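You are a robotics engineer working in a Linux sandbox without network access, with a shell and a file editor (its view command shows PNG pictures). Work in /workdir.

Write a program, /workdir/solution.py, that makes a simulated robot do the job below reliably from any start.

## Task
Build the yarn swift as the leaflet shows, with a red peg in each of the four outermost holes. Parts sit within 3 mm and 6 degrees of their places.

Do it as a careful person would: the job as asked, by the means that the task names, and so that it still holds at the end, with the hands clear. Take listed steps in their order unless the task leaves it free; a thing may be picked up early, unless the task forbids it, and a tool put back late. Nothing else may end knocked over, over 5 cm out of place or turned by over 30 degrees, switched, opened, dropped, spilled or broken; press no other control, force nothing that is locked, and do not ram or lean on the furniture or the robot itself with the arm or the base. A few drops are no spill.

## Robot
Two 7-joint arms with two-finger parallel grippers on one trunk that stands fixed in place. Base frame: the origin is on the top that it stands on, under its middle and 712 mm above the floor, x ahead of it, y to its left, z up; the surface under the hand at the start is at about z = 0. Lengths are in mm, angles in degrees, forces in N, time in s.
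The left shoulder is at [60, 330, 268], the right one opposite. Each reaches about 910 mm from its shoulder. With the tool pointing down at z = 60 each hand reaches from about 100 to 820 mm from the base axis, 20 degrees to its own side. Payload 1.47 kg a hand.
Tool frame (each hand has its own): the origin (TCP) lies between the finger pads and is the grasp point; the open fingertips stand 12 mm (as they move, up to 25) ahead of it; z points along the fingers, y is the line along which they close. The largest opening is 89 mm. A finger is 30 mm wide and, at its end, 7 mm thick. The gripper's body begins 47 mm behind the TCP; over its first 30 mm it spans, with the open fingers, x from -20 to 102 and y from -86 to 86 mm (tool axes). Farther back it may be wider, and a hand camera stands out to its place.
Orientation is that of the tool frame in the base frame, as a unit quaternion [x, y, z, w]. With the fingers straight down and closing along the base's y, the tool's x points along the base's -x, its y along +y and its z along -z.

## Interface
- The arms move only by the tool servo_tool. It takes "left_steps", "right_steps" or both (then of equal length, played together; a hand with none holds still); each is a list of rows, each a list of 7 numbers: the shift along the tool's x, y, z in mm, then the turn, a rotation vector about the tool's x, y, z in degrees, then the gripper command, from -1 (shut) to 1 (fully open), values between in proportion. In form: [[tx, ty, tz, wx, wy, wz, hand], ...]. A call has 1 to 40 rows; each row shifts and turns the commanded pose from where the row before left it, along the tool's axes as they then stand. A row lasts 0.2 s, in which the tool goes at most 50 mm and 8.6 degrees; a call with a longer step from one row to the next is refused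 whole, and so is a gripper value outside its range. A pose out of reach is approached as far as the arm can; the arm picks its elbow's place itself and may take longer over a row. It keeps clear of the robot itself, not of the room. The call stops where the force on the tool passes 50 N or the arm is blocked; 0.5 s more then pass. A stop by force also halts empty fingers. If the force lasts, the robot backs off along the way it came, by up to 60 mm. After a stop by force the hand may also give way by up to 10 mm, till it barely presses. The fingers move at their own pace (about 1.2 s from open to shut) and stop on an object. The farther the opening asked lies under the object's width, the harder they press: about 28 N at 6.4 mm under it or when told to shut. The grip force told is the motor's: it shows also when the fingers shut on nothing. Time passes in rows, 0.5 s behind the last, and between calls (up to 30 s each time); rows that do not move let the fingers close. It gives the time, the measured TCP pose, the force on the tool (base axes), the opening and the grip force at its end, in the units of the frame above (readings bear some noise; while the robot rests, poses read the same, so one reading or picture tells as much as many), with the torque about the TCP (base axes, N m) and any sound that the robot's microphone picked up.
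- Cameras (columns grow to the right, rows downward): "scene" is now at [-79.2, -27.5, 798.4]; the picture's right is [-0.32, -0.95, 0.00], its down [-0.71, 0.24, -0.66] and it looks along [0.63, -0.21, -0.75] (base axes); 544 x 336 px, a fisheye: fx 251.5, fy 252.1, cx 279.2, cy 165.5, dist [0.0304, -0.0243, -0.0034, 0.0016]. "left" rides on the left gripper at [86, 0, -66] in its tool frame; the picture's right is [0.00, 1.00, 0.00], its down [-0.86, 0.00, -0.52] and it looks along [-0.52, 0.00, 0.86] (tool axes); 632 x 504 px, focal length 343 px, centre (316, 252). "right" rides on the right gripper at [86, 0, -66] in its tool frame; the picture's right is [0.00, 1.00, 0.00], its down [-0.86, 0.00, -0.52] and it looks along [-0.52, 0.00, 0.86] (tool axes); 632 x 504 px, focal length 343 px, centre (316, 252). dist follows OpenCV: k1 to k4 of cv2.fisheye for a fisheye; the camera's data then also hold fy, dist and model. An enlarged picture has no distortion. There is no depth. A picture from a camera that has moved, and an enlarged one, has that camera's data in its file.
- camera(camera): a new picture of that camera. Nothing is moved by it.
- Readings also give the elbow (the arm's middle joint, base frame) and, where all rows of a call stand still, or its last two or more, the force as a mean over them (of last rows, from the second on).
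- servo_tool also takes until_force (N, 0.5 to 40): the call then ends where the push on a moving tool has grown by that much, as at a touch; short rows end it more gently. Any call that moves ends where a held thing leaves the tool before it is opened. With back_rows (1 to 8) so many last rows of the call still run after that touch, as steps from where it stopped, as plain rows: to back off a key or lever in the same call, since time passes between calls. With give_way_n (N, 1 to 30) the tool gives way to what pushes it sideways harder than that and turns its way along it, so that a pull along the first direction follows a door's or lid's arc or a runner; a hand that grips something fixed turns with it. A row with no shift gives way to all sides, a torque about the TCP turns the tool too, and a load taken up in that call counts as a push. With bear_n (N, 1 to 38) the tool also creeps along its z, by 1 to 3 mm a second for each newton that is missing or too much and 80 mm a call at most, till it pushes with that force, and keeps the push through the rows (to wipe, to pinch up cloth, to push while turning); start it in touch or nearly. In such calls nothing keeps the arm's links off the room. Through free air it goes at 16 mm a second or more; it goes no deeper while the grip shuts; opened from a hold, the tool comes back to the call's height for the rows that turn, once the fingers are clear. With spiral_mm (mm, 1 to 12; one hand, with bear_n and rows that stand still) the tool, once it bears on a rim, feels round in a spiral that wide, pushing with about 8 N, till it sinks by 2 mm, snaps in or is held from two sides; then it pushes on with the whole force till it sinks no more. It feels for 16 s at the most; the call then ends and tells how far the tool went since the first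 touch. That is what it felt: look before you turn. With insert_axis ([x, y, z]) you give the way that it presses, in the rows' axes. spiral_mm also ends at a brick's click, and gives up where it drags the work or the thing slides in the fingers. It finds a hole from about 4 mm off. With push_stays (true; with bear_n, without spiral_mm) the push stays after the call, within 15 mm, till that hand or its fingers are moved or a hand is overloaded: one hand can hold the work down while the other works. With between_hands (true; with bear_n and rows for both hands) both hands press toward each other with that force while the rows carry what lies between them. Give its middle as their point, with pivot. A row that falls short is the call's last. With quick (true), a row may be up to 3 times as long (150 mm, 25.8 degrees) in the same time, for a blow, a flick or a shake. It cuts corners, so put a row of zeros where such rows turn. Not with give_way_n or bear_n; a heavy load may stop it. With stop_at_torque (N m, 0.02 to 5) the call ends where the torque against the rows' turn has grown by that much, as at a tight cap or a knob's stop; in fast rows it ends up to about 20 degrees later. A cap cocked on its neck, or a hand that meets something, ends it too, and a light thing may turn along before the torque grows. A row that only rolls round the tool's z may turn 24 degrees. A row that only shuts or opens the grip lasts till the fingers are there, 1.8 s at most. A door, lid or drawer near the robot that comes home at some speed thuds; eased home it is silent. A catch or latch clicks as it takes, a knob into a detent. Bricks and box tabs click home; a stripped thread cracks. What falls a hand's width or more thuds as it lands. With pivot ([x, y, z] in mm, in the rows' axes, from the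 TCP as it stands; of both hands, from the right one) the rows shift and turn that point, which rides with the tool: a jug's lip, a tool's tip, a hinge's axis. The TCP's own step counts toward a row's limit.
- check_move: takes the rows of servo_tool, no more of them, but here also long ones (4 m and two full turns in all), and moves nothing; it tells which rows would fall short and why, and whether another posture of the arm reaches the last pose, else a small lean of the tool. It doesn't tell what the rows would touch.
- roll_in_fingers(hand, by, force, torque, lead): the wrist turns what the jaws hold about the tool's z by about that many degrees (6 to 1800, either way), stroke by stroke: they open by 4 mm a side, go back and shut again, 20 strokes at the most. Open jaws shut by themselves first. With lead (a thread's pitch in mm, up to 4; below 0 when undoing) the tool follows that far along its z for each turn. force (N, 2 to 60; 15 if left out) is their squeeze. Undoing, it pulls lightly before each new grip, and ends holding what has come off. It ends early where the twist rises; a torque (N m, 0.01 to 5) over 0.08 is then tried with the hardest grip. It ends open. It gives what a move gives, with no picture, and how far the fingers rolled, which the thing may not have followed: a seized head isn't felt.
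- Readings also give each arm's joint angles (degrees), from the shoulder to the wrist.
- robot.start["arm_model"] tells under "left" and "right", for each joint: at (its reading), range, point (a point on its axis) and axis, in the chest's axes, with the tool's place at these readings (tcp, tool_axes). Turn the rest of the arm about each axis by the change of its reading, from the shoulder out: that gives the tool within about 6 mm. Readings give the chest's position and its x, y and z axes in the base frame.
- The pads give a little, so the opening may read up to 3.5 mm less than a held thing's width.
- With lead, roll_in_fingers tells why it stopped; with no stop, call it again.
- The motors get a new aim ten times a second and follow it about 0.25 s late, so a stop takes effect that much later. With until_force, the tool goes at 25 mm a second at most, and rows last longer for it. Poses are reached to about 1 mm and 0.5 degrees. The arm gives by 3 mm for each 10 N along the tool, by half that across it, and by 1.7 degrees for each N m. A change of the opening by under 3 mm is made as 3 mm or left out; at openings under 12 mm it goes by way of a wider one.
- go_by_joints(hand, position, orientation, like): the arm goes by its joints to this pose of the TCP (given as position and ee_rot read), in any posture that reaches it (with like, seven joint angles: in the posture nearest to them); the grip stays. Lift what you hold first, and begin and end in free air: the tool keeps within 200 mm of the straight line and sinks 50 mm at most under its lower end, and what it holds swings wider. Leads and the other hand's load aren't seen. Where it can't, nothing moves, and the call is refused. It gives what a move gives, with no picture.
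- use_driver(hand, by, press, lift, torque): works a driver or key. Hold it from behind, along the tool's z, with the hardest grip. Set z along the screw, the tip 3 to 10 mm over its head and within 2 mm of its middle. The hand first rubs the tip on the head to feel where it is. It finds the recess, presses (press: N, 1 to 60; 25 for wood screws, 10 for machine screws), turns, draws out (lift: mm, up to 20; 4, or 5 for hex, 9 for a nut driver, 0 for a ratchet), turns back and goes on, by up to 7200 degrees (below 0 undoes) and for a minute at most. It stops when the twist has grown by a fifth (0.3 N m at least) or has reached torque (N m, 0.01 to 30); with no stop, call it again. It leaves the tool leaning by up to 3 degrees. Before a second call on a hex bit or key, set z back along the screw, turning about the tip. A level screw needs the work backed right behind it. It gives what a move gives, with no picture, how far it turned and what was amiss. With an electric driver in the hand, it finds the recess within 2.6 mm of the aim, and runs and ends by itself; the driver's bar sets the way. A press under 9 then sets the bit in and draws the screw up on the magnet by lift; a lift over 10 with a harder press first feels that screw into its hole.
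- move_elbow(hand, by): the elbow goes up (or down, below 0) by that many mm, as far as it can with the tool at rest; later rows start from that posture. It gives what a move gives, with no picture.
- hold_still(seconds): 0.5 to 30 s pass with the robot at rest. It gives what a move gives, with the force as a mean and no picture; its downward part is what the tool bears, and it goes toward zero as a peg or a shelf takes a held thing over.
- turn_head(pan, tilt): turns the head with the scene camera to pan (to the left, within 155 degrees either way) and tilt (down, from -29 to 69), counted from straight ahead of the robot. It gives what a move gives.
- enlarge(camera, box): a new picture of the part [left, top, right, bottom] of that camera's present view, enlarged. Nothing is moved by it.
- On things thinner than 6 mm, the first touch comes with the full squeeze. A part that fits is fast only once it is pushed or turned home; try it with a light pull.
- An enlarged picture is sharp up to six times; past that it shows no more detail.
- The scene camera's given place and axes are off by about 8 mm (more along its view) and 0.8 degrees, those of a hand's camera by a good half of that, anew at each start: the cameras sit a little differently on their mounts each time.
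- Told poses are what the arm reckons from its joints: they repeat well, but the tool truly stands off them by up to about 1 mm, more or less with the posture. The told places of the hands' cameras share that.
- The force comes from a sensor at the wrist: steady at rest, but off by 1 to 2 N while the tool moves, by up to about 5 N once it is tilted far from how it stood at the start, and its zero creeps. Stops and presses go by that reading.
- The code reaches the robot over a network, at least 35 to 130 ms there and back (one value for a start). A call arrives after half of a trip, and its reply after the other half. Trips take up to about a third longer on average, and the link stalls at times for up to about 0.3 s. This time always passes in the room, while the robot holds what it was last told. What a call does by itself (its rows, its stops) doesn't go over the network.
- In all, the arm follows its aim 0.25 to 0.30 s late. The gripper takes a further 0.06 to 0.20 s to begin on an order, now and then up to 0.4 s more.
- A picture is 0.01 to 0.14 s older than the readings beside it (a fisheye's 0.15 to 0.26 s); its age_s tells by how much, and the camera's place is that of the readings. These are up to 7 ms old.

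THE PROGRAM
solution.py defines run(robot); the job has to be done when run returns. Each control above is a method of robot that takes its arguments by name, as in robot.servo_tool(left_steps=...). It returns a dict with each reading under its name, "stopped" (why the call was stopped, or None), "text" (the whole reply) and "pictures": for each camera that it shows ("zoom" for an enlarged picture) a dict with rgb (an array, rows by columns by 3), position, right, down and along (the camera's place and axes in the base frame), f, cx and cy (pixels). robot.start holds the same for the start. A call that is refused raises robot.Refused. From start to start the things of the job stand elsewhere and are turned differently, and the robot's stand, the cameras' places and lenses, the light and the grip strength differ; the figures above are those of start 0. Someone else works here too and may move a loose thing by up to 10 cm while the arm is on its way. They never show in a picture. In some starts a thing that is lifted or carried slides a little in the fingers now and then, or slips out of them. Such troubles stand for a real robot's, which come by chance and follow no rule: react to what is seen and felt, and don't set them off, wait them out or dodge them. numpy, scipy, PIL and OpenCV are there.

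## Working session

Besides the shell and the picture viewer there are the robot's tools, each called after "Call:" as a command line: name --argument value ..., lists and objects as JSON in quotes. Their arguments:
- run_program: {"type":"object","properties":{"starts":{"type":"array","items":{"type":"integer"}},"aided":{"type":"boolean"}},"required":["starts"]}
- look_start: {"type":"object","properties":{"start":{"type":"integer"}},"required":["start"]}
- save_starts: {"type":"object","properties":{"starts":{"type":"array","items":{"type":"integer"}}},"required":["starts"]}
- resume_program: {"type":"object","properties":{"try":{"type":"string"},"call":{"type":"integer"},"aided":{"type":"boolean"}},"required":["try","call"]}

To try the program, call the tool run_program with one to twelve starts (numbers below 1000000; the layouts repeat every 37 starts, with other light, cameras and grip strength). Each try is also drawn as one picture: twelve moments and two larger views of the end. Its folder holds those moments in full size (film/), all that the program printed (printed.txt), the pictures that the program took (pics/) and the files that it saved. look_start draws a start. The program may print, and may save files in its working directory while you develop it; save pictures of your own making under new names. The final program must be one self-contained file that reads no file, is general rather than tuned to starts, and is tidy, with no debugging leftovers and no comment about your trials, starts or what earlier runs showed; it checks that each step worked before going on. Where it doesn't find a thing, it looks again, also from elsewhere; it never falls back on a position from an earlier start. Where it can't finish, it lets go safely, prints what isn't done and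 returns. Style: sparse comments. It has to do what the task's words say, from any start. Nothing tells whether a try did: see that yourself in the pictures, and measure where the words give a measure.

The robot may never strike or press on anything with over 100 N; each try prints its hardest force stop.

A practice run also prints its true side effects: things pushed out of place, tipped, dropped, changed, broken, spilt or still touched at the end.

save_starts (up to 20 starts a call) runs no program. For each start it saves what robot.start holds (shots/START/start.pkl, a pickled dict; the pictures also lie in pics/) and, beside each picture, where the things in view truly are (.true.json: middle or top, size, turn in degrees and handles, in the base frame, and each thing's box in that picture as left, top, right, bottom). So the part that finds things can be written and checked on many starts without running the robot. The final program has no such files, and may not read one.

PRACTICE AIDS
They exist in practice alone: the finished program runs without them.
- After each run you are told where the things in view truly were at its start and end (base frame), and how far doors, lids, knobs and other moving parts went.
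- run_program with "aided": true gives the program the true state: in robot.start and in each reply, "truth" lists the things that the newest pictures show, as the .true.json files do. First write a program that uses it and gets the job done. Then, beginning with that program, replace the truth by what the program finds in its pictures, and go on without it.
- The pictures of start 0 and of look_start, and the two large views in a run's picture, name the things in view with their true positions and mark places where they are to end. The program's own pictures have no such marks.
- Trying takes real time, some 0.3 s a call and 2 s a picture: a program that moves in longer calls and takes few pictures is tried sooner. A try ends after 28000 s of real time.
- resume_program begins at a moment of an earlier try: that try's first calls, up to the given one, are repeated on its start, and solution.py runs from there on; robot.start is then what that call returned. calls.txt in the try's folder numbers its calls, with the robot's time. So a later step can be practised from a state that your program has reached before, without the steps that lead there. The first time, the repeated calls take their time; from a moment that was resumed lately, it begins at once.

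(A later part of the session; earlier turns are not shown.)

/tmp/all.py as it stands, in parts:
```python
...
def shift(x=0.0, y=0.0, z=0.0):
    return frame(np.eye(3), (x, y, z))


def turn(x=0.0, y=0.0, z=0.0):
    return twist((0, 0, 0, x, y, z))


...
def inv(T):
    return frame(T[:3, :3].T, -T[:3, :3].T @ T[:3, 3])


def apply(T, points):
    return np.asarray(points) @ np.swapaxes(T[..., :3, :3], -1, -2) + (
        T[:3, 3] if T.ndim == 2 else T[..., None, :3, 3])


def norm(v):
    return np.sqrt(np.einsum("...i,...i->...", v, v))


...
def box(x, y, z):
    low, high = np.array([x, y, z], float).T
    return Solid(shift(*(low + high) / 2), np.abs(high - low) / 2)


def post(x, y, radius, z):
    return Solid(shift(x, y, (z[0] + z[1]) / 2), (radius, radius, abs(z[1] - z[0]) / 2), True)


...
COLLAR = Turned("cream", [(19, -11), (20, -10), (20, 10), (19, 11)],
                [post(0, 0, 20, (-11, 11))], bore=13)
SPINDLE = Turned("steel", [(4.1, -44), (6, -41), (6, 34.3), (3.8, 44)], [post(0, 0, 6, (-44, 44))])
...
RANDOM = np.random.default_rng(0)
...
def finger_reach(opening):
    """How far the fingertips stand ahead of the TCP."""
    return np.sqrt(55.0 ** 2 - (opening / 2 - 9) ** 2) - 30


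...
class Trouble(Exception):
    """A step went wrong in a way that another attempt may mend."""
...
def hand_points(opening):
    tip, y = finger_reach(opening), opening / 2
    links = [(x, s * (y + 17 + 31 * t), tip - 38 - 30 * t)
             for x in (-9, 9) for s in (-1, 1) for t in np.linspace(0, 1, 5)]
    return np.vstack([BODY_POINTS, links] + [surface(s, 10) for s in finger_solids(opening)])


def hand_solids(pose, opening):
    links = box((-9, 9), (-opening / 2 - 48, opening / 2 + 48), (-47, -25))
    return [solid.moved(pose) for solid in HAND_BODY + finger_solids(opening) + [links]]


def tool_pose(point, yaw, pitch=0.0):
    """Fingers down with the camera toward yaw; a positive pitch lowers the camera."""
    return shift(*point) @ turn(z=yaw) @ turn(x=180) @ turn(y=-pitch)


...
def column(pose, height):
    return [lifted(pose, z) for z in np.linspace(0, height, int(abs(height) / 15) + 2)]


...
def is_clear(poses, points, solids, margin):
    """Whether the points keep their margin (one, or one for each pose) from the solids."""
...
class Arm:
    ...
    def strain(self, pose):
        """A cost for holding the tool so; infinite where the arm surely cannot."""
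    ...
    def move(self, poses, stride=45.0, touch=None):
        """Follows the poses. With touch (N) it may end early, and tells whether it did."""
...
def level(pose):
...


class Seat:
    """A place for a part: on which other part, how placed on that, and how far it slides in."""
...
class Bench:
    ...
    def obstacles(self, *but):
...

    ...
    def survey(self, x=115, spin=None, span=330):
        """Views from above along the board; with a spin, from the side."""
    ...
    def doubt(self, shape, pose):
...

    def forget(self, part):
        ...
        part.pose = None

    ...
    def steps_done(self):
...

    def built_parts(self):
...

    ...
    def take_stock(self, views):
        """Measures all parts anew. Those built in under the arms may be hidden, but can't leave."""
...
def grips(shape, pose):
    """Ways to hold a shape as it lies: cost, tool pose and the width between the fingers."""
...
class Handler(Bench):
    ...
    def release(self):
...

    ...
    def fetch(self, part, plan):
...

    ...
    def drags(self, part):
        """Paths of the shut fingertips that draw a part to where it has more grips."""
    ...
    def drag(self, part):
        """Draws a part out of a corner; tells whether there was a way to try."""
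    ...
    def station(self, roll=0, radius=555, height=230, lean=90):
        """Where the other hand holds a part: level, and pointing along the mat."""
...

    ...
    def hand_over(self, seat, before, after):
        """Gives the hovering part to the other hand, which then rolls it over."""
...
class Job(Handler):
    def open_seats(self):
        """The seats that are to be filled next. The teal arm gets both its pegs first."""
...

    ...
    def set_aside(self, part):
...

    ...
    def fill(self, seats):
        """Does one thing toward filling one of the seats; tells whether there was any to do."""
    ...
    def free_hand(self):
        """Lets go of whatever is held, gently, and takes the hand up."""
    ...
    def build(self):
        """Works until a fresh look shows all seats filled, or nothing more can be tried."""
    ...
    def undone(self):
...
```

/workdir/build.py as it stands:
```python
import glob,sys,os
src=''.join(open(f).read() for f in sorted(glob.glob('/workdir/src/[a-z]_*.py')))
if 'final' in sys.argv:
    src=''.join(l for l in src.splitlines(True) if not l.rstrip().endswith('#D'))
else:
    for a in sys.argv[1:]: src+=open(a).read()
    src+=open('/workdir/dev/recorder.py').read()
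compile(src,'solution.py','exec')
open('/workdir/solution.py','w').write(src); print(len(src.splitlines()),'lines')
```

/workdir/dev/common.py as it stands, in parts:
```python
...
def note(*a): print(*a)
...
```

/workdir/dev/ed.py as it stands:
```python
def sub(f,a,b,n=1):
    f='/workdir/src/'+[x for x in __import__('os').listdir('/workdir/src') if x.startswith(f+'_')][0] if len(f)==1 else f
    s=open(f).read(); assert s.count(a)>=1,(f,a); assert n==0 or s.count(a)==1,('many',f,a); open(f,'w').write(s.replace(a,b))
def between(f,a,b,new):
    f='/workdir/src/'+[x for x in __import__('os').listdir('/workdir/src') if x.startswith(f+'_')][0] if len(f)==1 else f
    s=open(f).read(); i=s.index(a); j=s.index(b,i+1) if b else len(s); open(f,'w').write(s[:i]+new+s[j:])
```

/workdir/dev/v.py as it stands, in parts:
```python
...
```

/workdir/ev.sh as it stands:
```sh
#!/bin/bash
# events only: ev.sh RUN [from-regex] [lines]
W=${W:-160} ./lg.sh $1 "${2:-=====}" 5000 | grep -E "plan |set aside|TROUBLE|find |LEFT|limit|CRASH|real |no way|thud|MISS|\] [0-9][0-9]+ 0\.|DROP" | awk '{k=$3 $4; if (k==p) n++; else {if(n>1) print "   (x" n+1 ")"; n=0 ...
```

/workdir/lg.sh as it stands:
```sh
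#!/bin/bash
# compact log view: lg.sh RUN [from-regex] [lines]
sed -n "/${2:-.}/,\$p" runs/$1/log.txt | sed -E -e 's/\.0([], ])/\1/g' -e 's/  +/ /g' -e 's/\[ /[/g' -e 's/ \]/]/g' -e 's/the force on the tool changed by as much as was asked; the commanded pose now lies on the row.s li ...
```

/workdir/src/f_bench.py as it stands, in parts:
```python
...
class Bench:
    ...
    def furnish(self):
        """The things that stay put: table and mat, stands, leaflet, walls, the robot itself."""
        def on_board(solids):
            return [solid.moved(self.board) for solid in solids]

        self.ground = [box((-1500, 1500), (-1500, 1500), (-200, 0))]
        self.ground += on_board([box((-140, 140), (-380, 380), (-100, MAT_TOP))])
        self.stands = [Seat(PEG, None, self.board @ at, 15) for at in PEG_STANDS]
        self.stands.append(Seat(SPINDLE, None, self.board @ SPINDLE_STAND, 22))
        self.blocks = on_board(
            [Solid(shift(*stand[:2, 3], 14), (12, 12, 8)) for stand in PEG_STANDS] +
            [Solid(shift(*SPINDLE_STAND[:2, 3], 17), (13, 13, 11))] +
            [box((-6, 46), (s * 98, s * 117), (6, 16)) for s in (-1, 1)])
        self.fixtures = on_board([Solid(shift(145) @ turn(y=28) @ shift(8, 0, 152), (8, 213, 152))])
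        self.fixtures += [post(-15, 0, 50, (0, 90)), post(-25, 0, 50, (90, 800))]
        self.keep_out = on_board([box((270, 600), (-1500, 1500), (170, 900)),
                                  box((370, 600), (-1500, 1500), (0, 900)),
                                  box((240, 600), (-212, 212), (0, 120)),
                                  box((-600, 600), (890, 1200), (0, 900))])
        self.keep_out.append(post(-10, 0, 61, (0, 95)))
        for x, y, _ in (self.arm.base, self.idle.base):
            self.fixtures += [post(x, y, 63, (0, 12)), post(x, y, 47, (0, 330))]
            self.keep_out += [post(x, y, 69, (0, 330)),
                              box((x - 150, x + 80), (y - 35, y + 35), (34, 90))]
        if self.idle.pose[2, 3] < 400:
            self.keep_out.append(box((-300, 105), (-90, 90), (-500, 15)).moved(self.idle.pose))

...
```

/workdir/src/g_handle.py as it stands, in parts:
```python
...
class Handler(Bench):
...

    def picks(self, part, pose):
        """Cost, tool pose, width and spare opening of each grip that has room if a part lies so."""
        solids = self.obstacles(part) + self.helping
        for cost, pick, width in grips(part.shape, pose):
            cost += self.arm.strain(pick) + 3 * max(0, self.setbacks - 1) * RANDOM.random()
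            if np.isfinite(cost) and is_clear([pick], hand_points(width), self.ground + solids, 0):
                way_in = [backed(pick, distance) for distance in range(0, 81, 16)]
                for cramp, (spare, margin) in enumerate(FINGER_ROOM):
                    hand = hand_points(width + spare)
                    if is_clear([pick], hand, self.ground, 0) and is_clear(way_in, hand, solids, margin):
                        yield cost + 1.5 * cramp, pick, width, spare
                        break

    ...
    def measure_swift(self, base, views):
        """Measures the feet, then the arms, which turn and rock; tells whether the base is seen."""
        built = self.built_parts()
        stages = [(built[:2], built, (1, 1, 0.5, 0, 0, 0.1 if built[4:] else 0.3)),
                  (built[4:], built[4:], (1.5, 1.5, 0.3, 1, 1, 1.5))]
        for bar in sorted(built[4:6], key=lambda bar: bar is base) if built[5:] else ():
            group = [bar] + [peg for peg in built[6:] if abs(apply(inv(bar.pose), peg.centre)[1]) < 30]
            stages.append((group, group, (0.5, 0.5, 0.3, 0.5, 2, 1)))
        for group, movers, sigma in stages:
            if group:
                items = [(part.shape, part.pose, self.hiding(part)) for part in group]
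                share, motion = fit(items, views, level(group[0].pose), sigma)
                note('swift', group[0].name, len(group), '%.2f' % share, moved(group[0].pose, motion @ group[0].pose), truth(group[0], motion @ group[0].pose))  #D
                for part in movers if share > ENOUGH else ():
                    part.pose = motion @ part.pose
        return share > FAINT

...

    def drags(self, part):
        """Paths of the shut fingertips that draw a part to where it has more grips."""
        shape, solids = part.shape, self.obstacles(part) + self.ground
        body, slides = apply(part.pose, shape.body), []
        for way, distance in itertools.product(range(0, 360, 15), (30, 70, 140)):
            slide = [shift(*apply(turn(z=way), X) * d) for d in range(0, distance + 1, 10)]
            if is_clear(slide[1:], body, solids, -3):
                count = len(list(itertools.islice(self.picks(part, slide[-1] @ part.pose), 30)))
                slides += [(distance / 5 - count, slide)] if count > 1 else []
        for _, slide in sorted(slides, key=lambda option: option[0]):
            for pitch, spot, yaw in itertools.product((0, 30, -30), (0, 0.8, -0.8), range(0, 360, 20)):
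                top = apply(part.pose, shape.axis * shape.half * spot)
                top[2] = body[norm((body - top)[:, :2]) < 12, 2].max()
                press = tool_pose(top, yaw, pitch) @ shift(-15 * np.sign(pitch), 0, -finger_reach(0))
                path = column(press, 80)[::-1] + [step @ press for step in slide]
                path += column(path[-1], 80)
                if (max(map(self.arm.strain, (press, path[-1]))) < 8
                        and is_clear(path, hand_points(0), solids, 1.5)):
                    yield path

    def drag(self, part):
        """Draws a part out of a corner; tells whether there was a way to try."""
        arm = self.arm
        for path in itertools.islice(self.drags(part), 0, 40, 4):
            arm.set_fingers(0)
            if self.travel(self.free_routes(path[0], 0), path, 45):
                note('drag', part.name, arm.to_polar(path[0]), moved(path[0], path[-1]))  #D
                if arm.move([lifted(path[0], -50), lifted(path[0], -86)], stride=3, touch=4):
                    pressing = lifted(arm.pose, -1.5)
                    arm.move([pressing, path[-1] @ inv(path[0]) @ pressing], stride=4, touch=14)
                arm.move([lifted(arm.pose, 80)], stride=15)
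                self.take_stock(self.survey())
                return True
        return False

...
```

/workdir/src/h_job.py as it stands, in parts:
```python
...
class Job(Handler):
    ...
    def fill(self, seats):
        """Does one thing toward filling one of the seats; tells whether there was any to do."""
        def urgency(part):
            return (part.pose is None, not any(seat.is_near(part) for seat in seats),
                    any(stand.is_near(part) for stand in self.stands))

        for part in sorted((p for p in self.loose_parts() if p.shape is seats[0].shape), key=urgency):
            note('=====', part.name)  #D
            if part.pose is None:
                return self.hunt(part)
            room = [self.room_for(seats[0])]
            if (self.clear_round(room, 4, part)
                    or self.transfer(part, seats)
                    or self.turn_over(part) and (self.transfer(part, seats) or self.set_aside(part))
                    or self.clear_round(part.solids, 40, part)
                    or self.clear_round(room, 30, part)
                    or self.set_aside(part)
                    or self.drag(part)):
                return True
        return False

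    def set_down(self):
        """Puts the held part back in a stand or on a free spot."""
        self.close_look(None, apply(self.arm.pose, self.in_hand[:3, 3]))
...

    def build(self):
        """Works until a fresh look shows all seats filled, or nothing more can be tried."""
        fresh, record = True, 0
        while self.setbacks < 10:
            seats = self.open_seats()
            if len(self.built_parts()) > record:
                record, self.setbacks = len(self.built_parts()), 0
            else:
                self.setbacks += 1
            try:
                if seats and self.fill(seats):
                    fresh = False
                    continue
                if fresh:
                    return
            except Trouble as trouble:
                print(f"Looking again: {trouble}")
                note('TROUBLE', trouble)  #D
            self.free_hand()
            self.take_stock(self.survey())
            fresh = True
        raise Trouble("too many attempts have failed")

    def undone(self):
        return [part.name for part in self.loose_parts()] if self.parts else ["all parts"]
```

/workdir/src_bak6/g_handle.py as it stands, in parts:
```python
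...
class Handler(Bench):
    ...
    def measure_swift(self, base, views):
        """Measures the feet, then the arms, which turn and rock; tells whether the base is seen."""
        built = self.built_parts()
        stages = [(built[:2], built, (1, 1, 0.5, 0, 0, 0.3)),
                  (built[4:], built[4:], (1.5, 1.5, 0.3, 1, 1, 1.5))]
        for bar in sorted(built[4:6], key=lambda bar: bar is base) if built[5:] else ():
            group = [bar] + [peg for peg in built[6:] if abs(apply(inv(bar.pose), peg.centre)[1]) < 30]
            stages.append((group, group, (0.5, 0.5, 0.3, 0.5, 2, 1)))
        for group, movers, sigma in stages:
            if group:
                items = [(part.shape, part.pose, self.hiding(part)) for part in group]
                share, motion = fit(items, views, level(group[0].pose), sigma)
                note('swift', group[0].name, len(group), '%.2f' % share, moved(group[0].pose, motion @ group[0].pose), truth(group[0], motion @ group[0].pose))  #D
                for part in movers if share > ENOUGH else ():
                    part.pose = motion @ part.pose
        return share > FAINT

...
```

```bash
cd /workdir && python - <<'E'
exec(open('dev/ed.py').read())
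sub('g','''(built[:2], built, (1, 1, 0.5, 0, 0, 0.3)),''','''(built[:2], built, (1, 1, 0.5, 0, 0, 0.1 if built[4:] else 0.3)),''')
between('h','    def build(self):','    def undone(self):','''    def build(self):
        """Works until a fresh look shows all seats filled, or nothing more can be tried."""
        fresh, record = True, 0
        while self.setbacks < 10:
            seats = self.open_seats()
            if len(self.built_parts()) > record:
                record, self.setbacks = len(self.built_parts()), 0
            else:
                self.setbacks += 1
            try:
                if seats and self.fill(seats):
                    fresh = False
                    continue
                if fresh:
                    return
            except Trouble as trouble:
                print(f"Looking again: {trouble}")
                note('TROUBLE', trouble)  #D
            self.free_hand()
            self.take_stock(self.survey())
            fresh = True
        raise Trouble("too many attempts have failed")

''')
E
cat > dev/x_flip.py <<'E'

# practice only: turns the arms upside down, drops the collar and spindle into a corner between the feet
_fill, _done = Job.fill, set()
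def _flip(self, part):
    upright = level(self.station() @ turn(y=-90)) @ shift(part.shape.half[0] - 10) @ turn(x=180)
    for before, after in ((90, -90), (-90, 90)):
        offered = self.station(before) @ inv(self.station(after)) @ upright
        plan = self.plan(part, [Seat(part.shape, None, offered, 0, hand_solids(self.station(before), 50))])
        if plan:
            self.fetch(part, plan); self.hand_over(plan.seat, before, after)
            note('DROP flipped', part.name, self.set_aside(part))
            raise Trouble('test flip')
    note('DROP no flip plan', part.name)
def _test_fill(self, seats):
    part = next(p for p in self.parts if p.shape is seats[0].shape)
    if part.name not in _done:
        _done.add(part.name)
        rng = np.random.default_rng(int(abs(self.arm.mount_error[0]) * 1e6) + len(_done))
        if part in self.parts[4:6]: _flip(self, part)
        if part.shape in (COLLAR, SPINDLE):
            self.fetch(part, self.plan(part, seats))
            d = rng.choice((-1, 1), 2) * (rng.uniform(42, 48, 2) if part.shape is COLLAR else rng.uniform(26, 30, 2))
            to = self.foot.centre + (*d, 25 if part.shape is COLLAR else 45) - (self.arm.pose @ self.in_hand)[:3, 3]
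            if part.shape is COLLAR: to[2] += 25
            self.arm.move([shift(*to[:2]) @ self.arm.pose, shift(*to) @ self.arm.pose], 5, touch=5)
            self.release(); note('DROP', part.name, d)
            raise Trouble('test drop')
    return _fill(self, seats)
Job.fill = _test_fill
_open = Job.open_seats
Job.open_seats = lambda self: _open(self) if self.steps_done() < 5 else []
def print(*a, _p=print, **k):
    if k or not str(a[0]).startswith('Looking'): _p(*a, **k)
E
python build.py dev/x_flip.py
```

```text
2007 lines
```

Call:
run_program --starts '[39,45,49,47]' --aided true

```text
start 39: the program ran to its end; ended at 820 s after 541 calls; force stops 0; side effects: none; picture: runs/038_start39/film.png
truly, at the start (base frame, mm): swift cross foot middle [328.0, -50.0, 18.0], turned 86.0 degrees; swift spindle middle [255.0, -50.0, 50.0], turned -90.0 degrees; swift collar middle [357.0, -307.0, 17.0], turned 37.0 degrees; plain swift arm middle [150.0, -155.0, 15.0], turned -90.0 degrees; teal swift arm middle [171.0, -499.0, 15.0], turned 177.0 degrees; swift peg middle [255.0, -580.0, 53.0], turned -90.0 degrees; swift peg middle [255.0, -665.0, 53.0], turned -90.0 degrees; swift peg middle [345.0, -580.0, 53.0], turned -90.0 degrees; swift peg middle [345.0, -665.0, 53.0], turned -90.0 degrees; felt pen middle [612.0, -95.0, 302.0], turned 50.0 degrees; felt pen middle [625.0, -99.0, 298.0], turned -103.0 degrees; felt pen middle [612.0, -124.0, 298.0], turned 56.0 degrees; felt pen middle [629.0, -113.0, 295.0], turned -165.0 degrees; jute pouch middle [635.0, -93.0, 310.0], turned -90.0 degrees; sealed crayon case middle [625.0, 136.0, 422.0], turned -90.0 degrees; twine roll middle [623.0, -333.0, 322.0], turned -90.0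 degrees
truly, at the end (base frame, mm): swift cross foot middle [285.0, -350.0, 18.0], turned 0.0 degrees; swift spindle middle [285.0, -350.0, 54.0], turned -159.0 degrees; swift collar middle [285.0, -350.0, 41.0], turned -2.0 degrees; plain swift arm middle [286.0, -350.0, 61.0], turned 135.0 degrees; teal swift arm middle [286.0, -350.0, 61.0], turned -135.0 degrees; swift peg middle [255.0, -580.0, 53.0], turned -90.0 degrees; swift peg middle [255.0, -665.0, 53.0], turned -90.0 degrees; swift peg middle [345.0, -580.0, 53.0], turned -90.0 degrees; swift peg middle [345.0, -665.0, 53.0], turned -90.0 degrees; coloured pencil middle [610.0, -701.0, 308.0], turned -133.0 degrees; coloured pencil middle [610.0, -721.0, 308.0], turned -146.0 degrees; coloured pencil middle [617.0, -671.0, 307.0], turned 117.0 degrees; coloured pencil middle [616.0, -728.0, 307.0], turned -155.0 degrees; paper towel roll middle [590.0, 433.0, 302.0], turned 90.0 degrees; jute pouch middle [635.0, -692.0, 310.0], turned -90.0 degrees; coloured pencil middle [654.0, -683.0, 310.0], turned -10.0 degrees
truly, parts that move: left socket flap turns from 0 (shut) to 95 (open) degrees: -0 at the start, -0 to -0 on the way, -0 at the end
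Not done: peg, peg, peg, peg.

start 45: the program ran to its end; ended at 144 s after 91 calls; force stops 0; side effects: none; picture: runs/038_start45/film.png
truly, at the start (base frame, mm): swift cross foot middle [362.0, -12.0, 18.0], turned 96.0 degrees; swift spindle middle [255.0, 0.0, 50.0], turned -90.0 degrees; swift collar middle [208.0, -365.0, 17.0], turned -13.0 degrees; plain swift arm middle [150.0, -105.0, 15.0], turned -90.0 degrees; teal swift arm middle [131.0, -577.0, 15.0], turned -116.0 degrees; swift peg middle [255.0, -530.0, 53.0], turned -90.0 degrees; swift peg middle [255.0, -615.0, 53.0], turned -90.0 degrees; swift peg middle [345.0, -615.0, 53.0], turned -90.0 degrees; jute pouch middle [635.0, -43.0, 310.0], turned -90.0 degrees; sealed crayon case middle [625.0, 187.0, 422.0], turned -90.0 degrees; twine roll middle [624.0, -283.0, 322.0], turned -90.0 degrees; twine roll middle [624.0, -283.0, 246.0], turned -90.0 degrees; yarn swift leaflet middle [510.0, -300.0, 133.0], turned -90.0 degrees; twine roll middle [624.0, -347.0, 322.0], turned -90.0 degrees; big clear tub middle [624.0, -347.0, 296.0], turned -90.0 degrees; twine roll middle [624.0, -347.0, 246.0], turned -90.0 degrees
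truly, at the end (base frame, mm): swift cross foot middle [285.0, -300.0, 18.0], turned 0.0 degrees; swift spindle middle [315.0, -271.0, 50.0], turned -125.0 degrees; swift collar middle [208.0, -365.0, 17.0], turned -13.0 degrees; plain swift arm middle [150.0, -105.0, 15.0], turned -90.0 degrees; teal swift arm middle [131.0, -577.0, 15.0], turned -116.0 degrees; swift peg middle [255.0, -530.0, 53.0], turned -90.0 degrees; swift peg middle [255.0, -615.0, 53.0], turned -90.0 degrees; swift peg middle [345.0, -530.0, 53.0], turned -90.0 degrees; swift peg middle [345.0, -615.0, 53.0], turned -90.0 degrees; coloured pencil middle [610.0, -651.0, 308.0], turned -133.0 degrees; coloured pencil middle [610.0, -670.0, 308.0], turned -146.0 degrees; coloured pencil middle [617.0, -620.0, 307.0], turned 117.0 degrees; coloured pencil middle [616.0, -678.0, 307.0], turned -155.0 degrees; paper towel roll middle [590.0, 483.0, 302.0], turned 90.0 degrees; jute pouch middle [635.0, -642.0, 310.0], turned -90.0 degrees; coloured pencil middle [654.0, -633.0, 310.0], turned -10.0 degrees
truly, parts that move: left socket flap turns from 0 (shut) to 95 (open) degrees: -0 at the start, -0 to -0 on the way, -0 at the end
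Not done: spindle, collar, plain arm, teal arm, peg, peg, peg, peg.

start 49: the program ran to its end; ended at 195 s after 125 calls; force stops 0; side effects: none; picture: runs/038_start49/film.png
truly, at the start (base frame, mm): swift cross foot middle [365.0, 110.0, 18.0], turned -90.0 degrees; swift spindle middle [255.0, 150.0, 50.0], turned -90.0 degrees; swift collar middle [205.0, 167.0, 17.0], turned 67.0 degrees; plain swift arm middle [150.0, 45.0, 15.0], turned -90.0 degrees; teal swift arm middle [209.0, -173.0, 15.0], turned -91.0 degrees; swift peg middle [255.0, -380.0, 53.0], turned -90.0 degrees; swift peg middle [255.0, -465.0, 53.0], turned -90.0 degrees; swift peg middle [345.0, -380.0, 53.0], turned -90.0 degrees; swift peg middle [345.0, -465.0, 53.0], turned -90.0 degrees; twine roll middle [623.0, -133.0, 246.0], turned -90.0 degrees; yarn swift leaflet middle [510.0, -150.0, 133.0], turned -90.0 degrees; twine roll middle [623.0, -133.0, 322.0], turned -90.0 degrees; twine roll middle [623.0, -197.0, 246.0], turned -90.0 degrees; coloured pencil middle [610.0, -521.0, 308.0], turned -146.0 degrees; coloured pencil middle [610.0, -501.0, 308.0], turned -133.0 degrees; jute pouch middle [635.0, 107.0, 310.0], turned -90.0 degrees
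truly, at the end (base frame, mm): swift cross foot middle [284.0, -149.0, 18.0], turned -180.0 degrees; swift spindle middle [312.0, -179.0, 50.0], turned -127.0 degrees; swift collar middle [205.0, 167.0, 17.0], turned 67.0 degrees; plain swift arm middle [150.0, 45.0, 15.0], turned -90.0 degrees; teal swift arm middle [199.0, -566.0, 9.0], turned -180.0 degrees; felt pen middle [613.0, 136.0, 298.0], turned -100.0 degrees; felt pen middle [612.0, 120.0, 302.0], turned -99.0 degrees; felt pen middle [612.0, 105.0, 302.0], turned 50.0 degrees; jute pouch middle [635.0, 107.0, 310.0], turned -90.0 degrees; sealed crayon case middle [625.0, 336.0, 422.0], turned -90.0 degrees; paper towel roll middle [590.0, 633.0, 302.0], turned 90.0 degrees; yarn swift leaflet middle [510.0, -150.0, 133.0], turned -90.0 degrees
Not done: spindle, collar, plain arm, teal arm, peg, peg, peg, peg.

start 47: the program ran to its end; ended at 620 s after 357 calls; force stops 0; side effects: none; picture: runs/038_start47/film.png
truly, at the start (base frame, mm): swift cross foot middle [401.0, 547.0, 17.0], turned 0.0 degrees; swift spindle middle [255.0, 550.0, 50.0], turned -90.0 degrees; swift collar middle [267.0, 606.0, 17.0], turned 162.0 degrees; plain swift arm middle [115.0, 453.0, 15.0], turned 7.0 degrees; teal swift arm middle [219.0, -122.0, 15.0], turned -1.0 degrees; swift peg middle [255.0, 20.0, 53.0], turned -90.0 degrees; swift peg middle [255.0, -65.0, 53.0], turned -90.0 degrees; swift peg middle [345.0, 20.0, 53.0], turned -90.0 degrees; swift peg middle [345.0, -65.0, 53.0], turned -90.0 degrees; twine roll middle [624.0, 139.0, 246.0], turned -90.0 degrees; twine roll middle [624.0, 139.0, 322.0], turned -90.0 degrees; coloured pencil middle [617.0, -70.0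, 307.0], turned 117.0 degrees; coloured pencil middle [610.0, -84.0, 308.0], turned -141.0 degrees; coloured pencil middle [610.0, -101.0, 308.0], turned -133.0 degrees; coloured pencil middle [620.0, -97.0, 308.0], turned -8.0 degrees; twine roll middle [624.0, 203.0, 246.0], turned -90.0 degrees
truly, at the end (base frame, mm): swift cross foot middle [285.0, 250.0, 18.0], turned 0.0 degrees; swift spindle middle [285.0, 250.0, 54.0], turned -165.0 degrees; swift collar middle [330.0, 202.0, 17.0], turned 100.0 degrees; plain swift arm middle [115.0, 453.0, 15.0], turned 7.0 degrees; teal swift arm middle [219.0, -122.0, 15.0], turned -1.0 degrees; swift peg middle [255.0, 20.0, 53.0], turned -90.0 degrees; swift peg middle [255.0, -65.0, 53.0], turned -90.0 degrees; swift peg middle [345.0, 20.0, 53.0], turned -90.0 degrees; swift peg middle [345.0, -65.0, 53.0], turned -90.0 degrees; felt pen middle [613.0, 536.0, 298.0], turned -100.0 degrees; felt pen middle [612.0, 520.0, 302.0], turned -99.0 degrees; felt pen middle [612.0, 505.0, 302.0], turned 50.0 degrees; felt pen middle [612.0, 476.0, 298.0], turned 56.0 degrees; felt pen middle [629.0, 487.0, 295.0], turned -165.0 degrees; felt pen middle [627.0, 475.0, 302.0], turned 153.0 degrees; jute pouch middle [635.0, 507.0, 310.0], turned -90.0 degrees
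Stopped: too many attempts have failed
Not done: collar, plain arm, teal arm, peg, peg, peg, peg, the last check.
```

```bash
cd /workdir; sed -i 's/|DROP"/|DROP|drag"/' ev.sh; for s in 39 45 49 47; do echo == $s; W=150 ./ev.sh 038_start$s "DROP" 300 | grep -vE "MISS .* 0\.[0-26-9][0-9] " | head -32; done
```

```text
== 39
[105 165] DROP spindle [-26.6 29.8]
[105 165] TROUBLE test drop
[120 182] find spindle 12 0.78 T [258 -320 50] -143.0/0 e[0.3 0.9 -0.2]
[129 194] plan spindle 1.9 0 24 [0. 0. 55.] [3.1 198.5 83.2 -3.1 0.8 15.] [-5. 226.1 86.8 -10.1 2.6 14.8] z 138
[161 227] plan collar 0 0 24 [0. 0. 30.] [-71.2 294.9 33.3 -3.8 0.2 0.2] [-5.1 225.6 57.3 -10. -0. -0.] z 108
[179 259] DROP collar [-45. 46.]
[179 259] TROUBLE test drop
[194 276] find collar 4 0.84 T [240 -305 17] 16.0/0 e[-0.3 0.1 0.1]
[194 276] no plan collar 0 0 0.0
[194 276] set aside collar
[194 276] no plan collar 0 0 0.0
[197 290] drag collar [7.8 180.7 136.7 32.2 -16. 25.4] [-15. 26. 0. 0. 0. 0.]
[213 317] find collar 4 0.98 T [224 -279 17] 17.0/0 e[0.7 0. -0.]
[214 317] plan collar 3.7 0 12 [0. 0. 30.] [16.9 173.8 36.9 -28.5 7.4 14.] [-5.2 227.4 60.6 -24.8 6.3 13.6] z 112
[249 361] plan plain arm 1.9 0 24 [15. 26. 30.] [67.3 232.6 32.2 22.7 -0.8 -0.2] [-5.7 324.5 248.1 -59.3 0. 0.] z 137
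[275 416] set aside plain arm
[280 416] plan plain arm 2.5 4 24 [0. 0. 30.] [-5.7 324.5 248.1 -59.3 -0. 0.] [54. 489.9 27.1 -54. 0. -0.] z 278
[311 462] DROP flipped plain arm True
[311 462] TROUBLE test flip
[326 478] no plan plain arm 327 0 0.0
[326 478] no plan plain arm 327 0 0.0
   (x3)
[327 478] plan plain arm 1.5 0 24 [0. 0. 30.] [53.9 490.7 27.1 -53.6 0.3 -0.6] [-5.7 324.5 248.1 -59.3 0. 0.] z 167
[354 537] plan plain arm 1.6 0 24 [0. 0. 30.] [-5.7 324.5 248.1 -59.3 -0. 0.] [-10.7 257. 78.9 -34.5 -0. 0.] z 278
[386 580] plan teal arm 2.1 0 24 [0. 0. 30.] [-48.8 227.5 32.9 45.4 0.2 0.] [-5.7 324.5 248.1 -59.3 0. 0.] z 223
[412 630] set aside teal arm
[417 630] plan teal arm 2.5 4 24 [0. 0. 30.] [-5.7 324.5 248.1 -59.3 -0. 0.] [54. 489.9 27.1 -54. 0. -0.] z 278
[448 676] DROP flipped teal arm True
[448 676] TROUBLE test flip
[463 692] no plan teal arm 327 0 0.0
[463 692] no plan teal arm 327 0 0.0
   (x3)
== 45
[76 127] DROP spindle [29.3 29.]
[76 127] TROUBLE test drop
[91 144] find spindle 12 0.73 T [315 -271 50] -125.0/0 e[-323.1 577. -17.3]
[91 144] no way
[91 144] no way
   (x10)
[91 144] no plan spindle 0 0 0.0
[91 144] no plan spindle 0 0 0.0
   (x3)
[91 144] set aside spindle
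[91 144] no plan spindle 0 0 0.0
[91 144] real 173 cpu 31 pictures 31
== 49
[110 178] DROP spindle [27.6 -29.4]
[110 178] TROUBLE test drop
[125 195] find spindle 12 0.79 T [312 -179 50] -127.0/0 e[-336.9 -135.4 -17.1]
[125 195] no plan spindle 0 0 0.0
[125 195] no plan spindle 0 0 0.0
   (x3)
[125 195] set aside spindle
[125 195] no plan spindle 0 0 0.0
[125 195] real 224 cpu 32 pictures 47
== 47
[79 129] DROP spindle [-26. 28.3]
[79 129] TROUBLE test drop
[94 146] find spindle 12 0.69 T [259 278 50] -165.0/0 e[-0. 0.4 -0.8]
[103 158] plan spindle 0 0 24 [0. 0. 55.] [-14.6 205.5 83.1 -0.4 -0. 0.] [-19.5 238.7 86.9 4.6 -0. -0.] z 138
[132 187] plan collar 0 0 24 [0. 0. 30.] [53.1 344.5 33.3 2.5 2.1 -2.1] [-19.6 238.6 57.4 4.6 0. -0.] z 108
[150 220] DROP collar [45.1 -47.7]
[150 220] TROUBLE test drop
[165 236] find collar 4 0.98 T [330 202 17] 99.0/0 e[0.3 0.4 0.6]
[165 236] no plan collar 0 0 0.0
[165 236] set aside collar
[165 236] no plan collar 0 0 0.0
[168 251] drag collar [-25.3 298.8 133. 65.3 -0. -0.] [30. 0. 0. 0. 0. 0.]
[184 276] no plan collar 0 0 0.0
[184 276] set aside collar
[184 276] no plan collar 0 0 0.0
[187 289] drag collar [-25.3 298.7 132.6 65.3 -0. -0.] [30. 0. 0. 0. 0. 0.]
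[203 313] no plan collar 0 0 0.0
[203 313] set aside collar
[203 313] no plan collar 0 0 0.0
[206 326] drag collar [-25.3 298.9 132.7 65.3 -0. -0.] [30. 0. 0. 0. 0. 0.]
[222 351] no plan collar 0 0 0.0
[222 351] set aside collar
[222 351] no plan collar 0 0 0.0
[225 364] drag collar [-25.3 298.7 132.7 65.3 -0. -0.] [30. 0. 0. 0. 0. 0.]
[241 389] no plan collar 0 0 0.0
[241 389] set aside collar
[241 389] no plan collar 0 0 0.0
[244 403] drag collar [-25.3 298.8 132.8 65.3 -0. -0.] [30. 0. 0. 0. 0. 0.]
[260 427] no plan collar 0 0 0.0
[260 427] set aside collar
[260 427] no plan collar 0 0 0.0
[263 441] drag collar [-25.2 298.8 132.5 65.2 -0. -0.] [30. 0. 0. 0. 0. 0.]
```

```bash
cd /workdir && ./lg.sh 038_start47 "drag" 4; ./lg.sh 038_start39 "drag" 4; sed -n 166,174p runs/038_start47/calls.txt | cut -c1-250; cat src/d_search.py | sed -n 1,75p
```

```text
[168 251] drag collar [-25.3 298.8 133. 65.3 -0. -0.] [30. 0. 0. 0. 0. 0.]
[169 257] .servo_tool r30 TOUCH [330.4 202.3 52.4] [-0.3 -0.4 0.5] 0.0
[170 259] .servo_tool r5 TOUCH [339.6 202.4 52.1] [-0.1 1.4 3.2] 0.0
[184 276] board 0.83 [0. 0.1 0. 0. 0. 0.]
[197 290] drag collar [7.8 180.7 136.7 32.2 -16. 25.4] [-15. 26. 0. 0. 0. 0.]
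[198 297] .servo_tool r30 TOUCH [239.8 -305 53.1] [-0.8 0.3 0.4] 0.0
[213 317] board 0.79 [0.1 -0.1 0. 0. 0. 0.]
[213 317] locate bottom foot [75 76 77 78] 1 0.86 [-0. -0. -0.2 -0.1 0.2 0.1] 
166 245.9 s servo_tool
167 246.0 s check_move
168 250.6 s servo_tool
169 257.2 s servo_tool
170 258.9 s servo_tool
171 261.1 s servo_tool
172 263.1 s servo_tool
173 263.2 s check_move
174 266.6 s servo_tool


# ---------------------------------------------------------------- finding things

# log(R/G) and log(B/G) relative to the mat's: their middle, their spread, their slant.
COLOURS = {"mat": ((0.0, 0.0), (0.11, 0.07), 0.0),
           "teal": ((-0.07, 0.18), (0.28, 0.09), 0.0),
           "red": ((1.05, 0.12), (0.26, 0.25), 0.0),
           "brown": ((0.62, -0.02), (0.11, 0.19), 0.7),
           "beech": ((0.55, -0.19), (0.13, 0.16), 0.2),
           "cream": ((0.35, 0.04), (0.10, 0.12), 0.0),
           "steel": ((0.30, 0.10), (0.18, 0.15), 0.0)}


class Evidence:
    """Where a view shows one colour, and up to what height each pixel is hidden."""

    def __init__(self, view, colour, tint, others=(), ignored=()):
        self.view = view
        middle, width, slant = COLOURS[colour]
        a, b, light = cv2.split(view.tones - np.float32(tint + (*middle, 0)))
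        burnt = view.smooth > 248
        a, b = a * ~(burnt[..., 0] & (a < 0)), b * ~(burnt[..., 1] & (b > 0))
        distance = ((a + slant * b) / width[0]) ** 2 + (b / width[1]) ** 2
        if colour not in ("cream", "steel", "beech"):
            distance[burnt[..., 0] & (view.smooth[..., 1] > 200)] = 9
        darkest = -0.3 if colour in ("cream", "steel") else -1.2
        self.like = np.clip((light - darkest) * 4 + 1, 0, 1) / (1 + distance ** 3)
        self.cover = np.full(a.shape, -np.inf, np.float32)
        fingers = [s.moved(view.tool) for s in finger_solids(view.opening)]
        layers = [(s.pose[2, 3], s) for s in others] + [(1e4, s) for s in (*ignored, *fingers)]
        to_camera = inv(view.pose)
        for height, solid in sorted(layers, key=lambda layer: layer[0]):
            points = surface(solid, max(solid.half.min(), solid.half.max() / 6))
            points = points[apply(to_camera, points)[:, 2] > 10]
            if len(points):
                hull = cv2.convexHull(view.project(points).astype(np.int32))
                cv2.fillConvexPoly(self.cover, hull, float(height))

    @cached_property
    def near_edge(self):
        change = cv2.morphologyEx(self.view.tones, cv2.MORPH_GRADIENT, np.ones((4, 4)))
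        strong = (contrast(change) > 0.7).astype(np.uint8)
        reach = 22 * self.view.f / self.view.pose[2, 3]
        return cv2.blur(self.like, (5, 5)) * (cv2.distanceTransform(1 - strong, cv2.DIST_L2, 3) < reach)

    def pixels(self, points):
        """The indices of the points' pixels, and which of the points can be seen."""
        pixels = self.view.project(points)
        seen = self.view.inside(pixels, 0)
        u, v = np.moveaxis((pixels * seen[..., None] + 0.5).astype(int), -1, 0)
        return (v, u), seen & (self.cover[v, u] < points[..., 2])


def contrast(change):
    size = norm(change * np.float32([10, 10, 5])) ** 2
    return size / (1 + size)


def match(shape, poses, evidence, gap=2.0):
    """From 0 to 1 for each pose: how well the pictures show the shape's outline and holes."""
    axes, origins = poses[:, :3, :3], poses[:, :3, 3]
    sums = np.zeros((4, len(poses)))

    def placed(i, points):
        return np.einsum("nij,nj->ni", axes[i], points)

    def faces(eyes, points, normals):
        return eyes @ normals.T - (points * normals).sum(1)

    points, tangents, first, second = np.moveaxis(shape.probes, 1, 0)
    for e in evidence:
        tones = e.view.tones
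        eyes = np.einsum("nji,nj->ni", axes, e.view.pose[:3, 3] - origins)
        i, k = np.nonzero(faces(eyes, points, first) * faces(eyes, points, second) < 0)
```

```bash
cd /workdir && python - <<'E'
exec(open('dev/ed.py').read())
between('g','    def drags(self, part):','    def drag(self, part):','''    def drags(self, part):
        """Paths on which a corner of the shut fingers draws a part to where it has more grips."""
        shape, solids = part.shape, self.obstacles(part) + self.ground
        body, slides = apply(part.pose, shape.body), []
        for way, distance in itertools.product(range(0, 360, 15), (30, 70, 140)):
            slide = [shift(*apply(turn(z=way), X) * d) for d in range(0, distance + 1, 10)]
            if is_clear(slide[1:], body, solids, -3):
                count = len(list(itertools.islice(self.picks(part, slide[-1] @ part.pose), 30)))
                if count > 1:
                    slides.append((distance / 30 - count / 6 + self.jitter(), slide))
        for _, slide in sorted(slides, key=lambda option: option[0]):
            for pitch, spot, yaw in itertools.product((30, -30), (0, 0.5, -0.5), range(0, 360, 20)):
                top = apply(part.pose, shape.axis * shape.half * spot)
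                top[2] = body[norm((body - top)[:, :2]) < 12, 2].max()
                press = tool_pose(top, yaw, pitch) @ shift(-pitch / 2, 0, -finger_reach(0))
                path = column(press, 80)[::-1] + [step @ press for step in slide]
                path += column(path[-1], 80)
                if (max(map(self.arm.strain, (press, path[-1]))) < 8
                        and is_clear(path, hand_points(0), solids, 1.5)):
                    yield path

''')
sub('g','''            cost += self.arm.strain(pick) + 3 * max(0, self.setbacks - 1) * RANDOM.random()''','''            cost += self.arm.strain(pick) + self.jitter()''')
sub('g','''    def picks(self, part, pose):''','''    def jitter(self):
        """A chance cost that keeps a choice which fails from being made over and over."""
        return 3 * max(0, self.setbacks - 1) * RANDOM.random()

    def picks(self, part, pose):''')
sub('f','''            self.fixtures += [post(x, y, 63, (0, 12)), post(x, y, 47, (0, 330))]''','''            self.fixtures += [post(x, y, 63, (0, 12)), post(x, y, 47, (0, 330)),
                              box((x - 150, x), (y - 35, y + 35), (0, 80))]''')
sub('h','''                    or self.drag(part)):
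                return True
''','''                    or self.drag(part)):
                return True
            if not self.doubt(part.shape, part.pose):
                self.forget(part)
                return True
''')
sub('h','''            self.free_hand()
            self.take_stock(self.survey())
            fresh = True
''','''            self.look_again()
            fresh = True
''')
sub('h','''    def build(self):''','''    def look_again(self):
        for x in (115, 80, 20):
            self.free_hand()
            with suppress(Trouble):
                return self.take_stock(self.survey(x))
        raise Trouble("the board can't be looked over")

    def build(self):''')
E
python build.py dev/x_flip.py; sed -i 's/if part in self.parts\[4:6\]: _flip(self, part)/if part in self.parts[4:6] and _FLIP: _flip(self, part)/; s/self.steps_done() < 5 else/self.steps_done() < (5 if _FLIP else 3) else/; s/^_fill, _done = Job.fill, set()/_fill, _done, _FLIP = Job.fill, set(), 0/' dev/x_flip.py; python build.py dev/x_flip.py; python dev/v.py 038_start49 0.8 43 44 45 46
```

```text
2022 lines
2022 lines
```

View /workdir/pics/a.png

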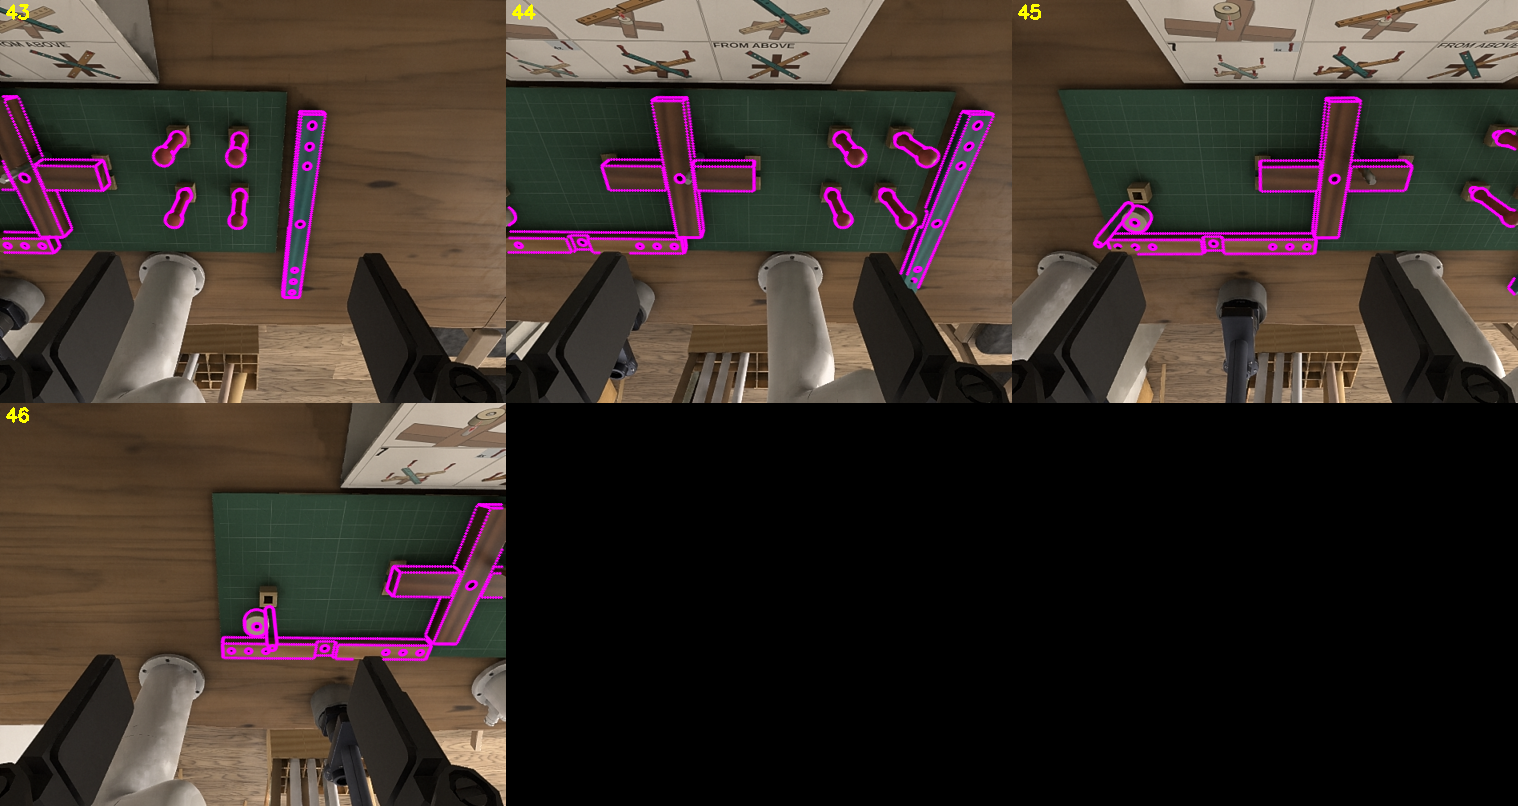

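Call:
run_program --starts '[45,49,47]' --aided true

```text
start 45: the program ran to its end; ended at 398 s after 295 calls; force stops 0; side effects: none; picture: runs/039_start45/film.png
truly, at the start (base frame, mm): swift cross foot middle [362.0, -12.0, 18.0], turned 96.0 degrees; swift spindle middle [255.0, 0.0, 50.0], turned -90.0 degrees; swift collar middle [208.0, -365.0, 17.0], turned -13.0 degrees; plain swift arm middle [150.0, -105.0, 15.0], turned -90.0 degrees; teal swift arm middle [131.0, -577.0, 15.0], turned -116.0 degrees; swift peg middle [255.0, -530.0, 53.0], turned -90.0 degrees; swift peg middle [255.0, -615.0, 53.0], turned -90.0 degrees; swift peg middle [345.0, -615.0, 53.0], turned -90.0 degrees; jute pouch middle [635.0, -43.0, 310.0], turned -90.0 degrees; sealed crayon case middle [625.0, 187.0, 422.0], turned -90.0 degrees; twine roll middle [624.0, -283.0, 322.0], turned -90.0 degrees; twine roll middle [624.0, -283.0, 246.0], turned -90.0 degrees; yarn swift leaflet middle [510.0, -300.0, 133.0], turned -90.0 degrees; twine roll middle [624.0, -347.0, 322.0], turned -90.0 degrees; big clear tub middle [624.0, -347.0, 296.0], turned -90.0 degrees; twine roll middle [624.0, -347.0, 246.0], turned -90.0 degrees
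truly, at the end (base frame, mm): swift cross foot middle [285.0, -300.0, 18.0], turned 0.0 degrees; swift spindle middle [285.0, -300.0, 54.0], turned -126.0 degrees; swift collar middle [284.0, -300.0, 41.0], turned 37.0 degrees; plain swift arm middle [150.0, -105.0, 15.0], turned -90.0 degrees; teal swift arm middle [131.0, -577.0, 15.0], turned -116.0 degrees; swift peg middle [345.0, -530.0, 53.0], turned -90.0 degrees; swift peg middle [345.0, -615.0, 53.0], turned -90.0 degrees; paper towel roll middle [590.0, 483.0, 302.0], turned 90.0 degrees; felt pen middle [612.0, -74.0, 298.0], turned 56.0 degrees; jute pouch middle [635.0, -43.0, 310.0], turned -90.0 degrees; sealed crayon case middle [625.0, 187.0, 422.0], turned -90.0 degrees; left socket flap middle [578.0, 450.0, 4.0], turned to -0.0 degrees (shut 0.0, open 95.0); twine roll middle [624.0, -283.0, 246.0], turned -90.0 degrees; yarn swift leaflet middle [510.0, -300.0, 133.0], turned -90.0 degrees
truly, parts that move: left socket flap turns from 0 (shut) to 95 (open) degrees: -0 at the start, -0 to -0 on the way, -0 at the end
Not done: plain arm, teal arm, peg, peg, peg, peg.

start 49: the program ran to its end; ended at 384 s after 261 calls; force stops 0; side effects: none; picture: runs/039_start49/film.png
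truly, at the start (base frame, mm): swift cross foot middle [365.0, 110.0, 18.0], turned -90.0 degrees; swift spindle middle [255.0, 150.0, 50.0], turned -90.0 degrees; swift collar middle [205.0, 167.0, 17.0], turned 67.0 degrees; plain swift arm middle [150.0, 45.0, 15.0], turned -90.0 degrees; teal swift arm middle [209.0, -173.0, 15.0], turned -91.0 degrees; swift peg middle [255.0, -380.0, 53.0], turned -90.0 degrees; swift peg middle [255.0, -465.0, 53.0], turned -90.0 degrees; swift peg middle [345.0, -380.0, 53.0], turned -90.0 degrees; swift peg middle [345.0, -465.0, 53.0], turned -90.0 degrees; twine roll middle [623.0, -133.0, 246.0], turned -90.0 degrees; yarn swift leaflet middle [510.0, -150.0, 133.0], turned -90.0 degrees; twine roll middle [623.0, -133.0, 322.0], turned -90.0 degrees; twine roll middle [623.0, -197.0, 246.0], turned -90.0 degrees; coloured pencil middle [610.0, -521.0, 308.0], turned -146.0 degrees; coloured pencil middle [610.0, -501.0, 308.0], turned -133.0 degrees; jute pouch middle [635.0, 107.0, 310.0], turned -90.0 degrees
truly, at the end (base frame, mm): swift cross foot middle [284.0, -150.0, 18.0], turned -180.0 degrees; swift spindle middle [284.0, -150.0, 54.0], turned -126.0 degrees; swift collar middle [284.0, -151.0, 41.0], turned 56.0 degrees; plain swift arm middle [150.0, 45.0, 15.0], turned -90.0 degrees; teal swift arm middle [199.0, -566.0, 9.0], turned 180.0 degrees; felt pen middle [613.0, 136.0, 298.0], turned -100.0 degrees; felt pen middle [612.0, 120.0, 302.0], turned -99.0 degrees; felt pen middle [612.0, 105.0, 302.0], turned 50.0 degrees; jute pouch middle [635.0, 107.0, 310.0], turned -90.0 degrees; sealed crayon case middle [625.0, 336.0, 422.0], turned -90.0 degrees; paper towel roll middle [590.0, 633.0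, 302.0], turned 90.0 degrees; yarn swift leaflet middle [510.0, -150.0, 133.0], turned -90.0 degrees
Not done: plain arm, teal arm, peg, peg, peg, peg.

start 47: the program ran to its end; ended at 349 s after 241 calls; force stops 0; side effects: none; picture: runs/039_start47/film.png
truly, at the start (base frame, mm): swift cross foot middle [401.0, 547.0, 17.0], turned 0.0 degrees; swift spindle middle [255.0, 550.0, 50.0], turned -90.0 degrees; swift collar middle [267.0, 606.0, 17.0], turned 162.0 degrees; plain swift arm middle [115.0, 453.0, 15.0], turned 7.0 degrees; teal swift arm middle [219.0, -122.0, 15.0], turned -1.0 degrees; swift peg middle [255.0, 20.0, 53.0], turned -90.0 degrees; swift peg middle [255.0, -65.0, 53.0], turned -90.0 degrees; swift peg middle [345.0, 20.0, 53.0], turned -90.0 degrees; swift peg middle [345.0, -65.0, 53.0], turned -90.0 degrees; twine roll middle [624.0, 139.0, 246.0], turned -90.0 degrees; twine roll middle [624.0, 139.0, 322.0], turned -90.0 degrees; coloured pencil middle [617.0, -70.0, 307.0], turned 117.0 degrees; coloured pencil middle [610.0, -84.0, 308.0], turned -141.0 degrees; coloured pencil middle [610.0, -101.0, 308.0], turned -133.0 degrees; coloured pencil middle [620.0, -97.0, 308.0], turned -8.0 degrees; twine roll middle [624.0, 203.0, 246.0], turned -90.0 degrees
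truly, at the end (base frame, mm): swift cross foot middle [285.0, 250.0, 18.0], turned 0.0 degrees; swift spindle middle [285.0, 250.0, 54.0], turned -180.0 degrees; swift collar middle [284.0, 250.0, 41.0], turned 73.0 degrees; plain swift arm middle [115.0, 453.0, 15.0], turned 7.0 degrees; teal swift arm middle [219.0, -122.0, 15.0], turned -1.0 degrees; swift peg middle [255.0, 20.0, 53.0], turned -90.0 degrees; swift peg middle [255.0, -65.0, 53.0], turned -90.0 degrees; swift peg middle [345.0, 20.0, 53.0], turned -90.0 degrees; swift peg middle [345.0, -65.0, 53.0], turned -90.0 degrees; felt pen middle [613.0, 536.0, 298.0], turned -100.0 degrees; felt pen middle [612.0, 520.0, 302.0], turned -99.0 degrees; felt pen middle [612.0, 505.0, 302.0], turned 50.0 degrees; felt pen middle [612.0, 476.0, 298.0], turned 56.0 degrees; felt pen middle [629.0, 487.0, 295.0], turned -165.0 degrees; felt pen middle [627.0, 475.0, 302.0], turned 153.0 degrees; jute pouch middle [635.0, 507.0, 310.0], turned -90.0 degrees
Not done: plain arm, teal arm, peg, peg, peg, peg.
```

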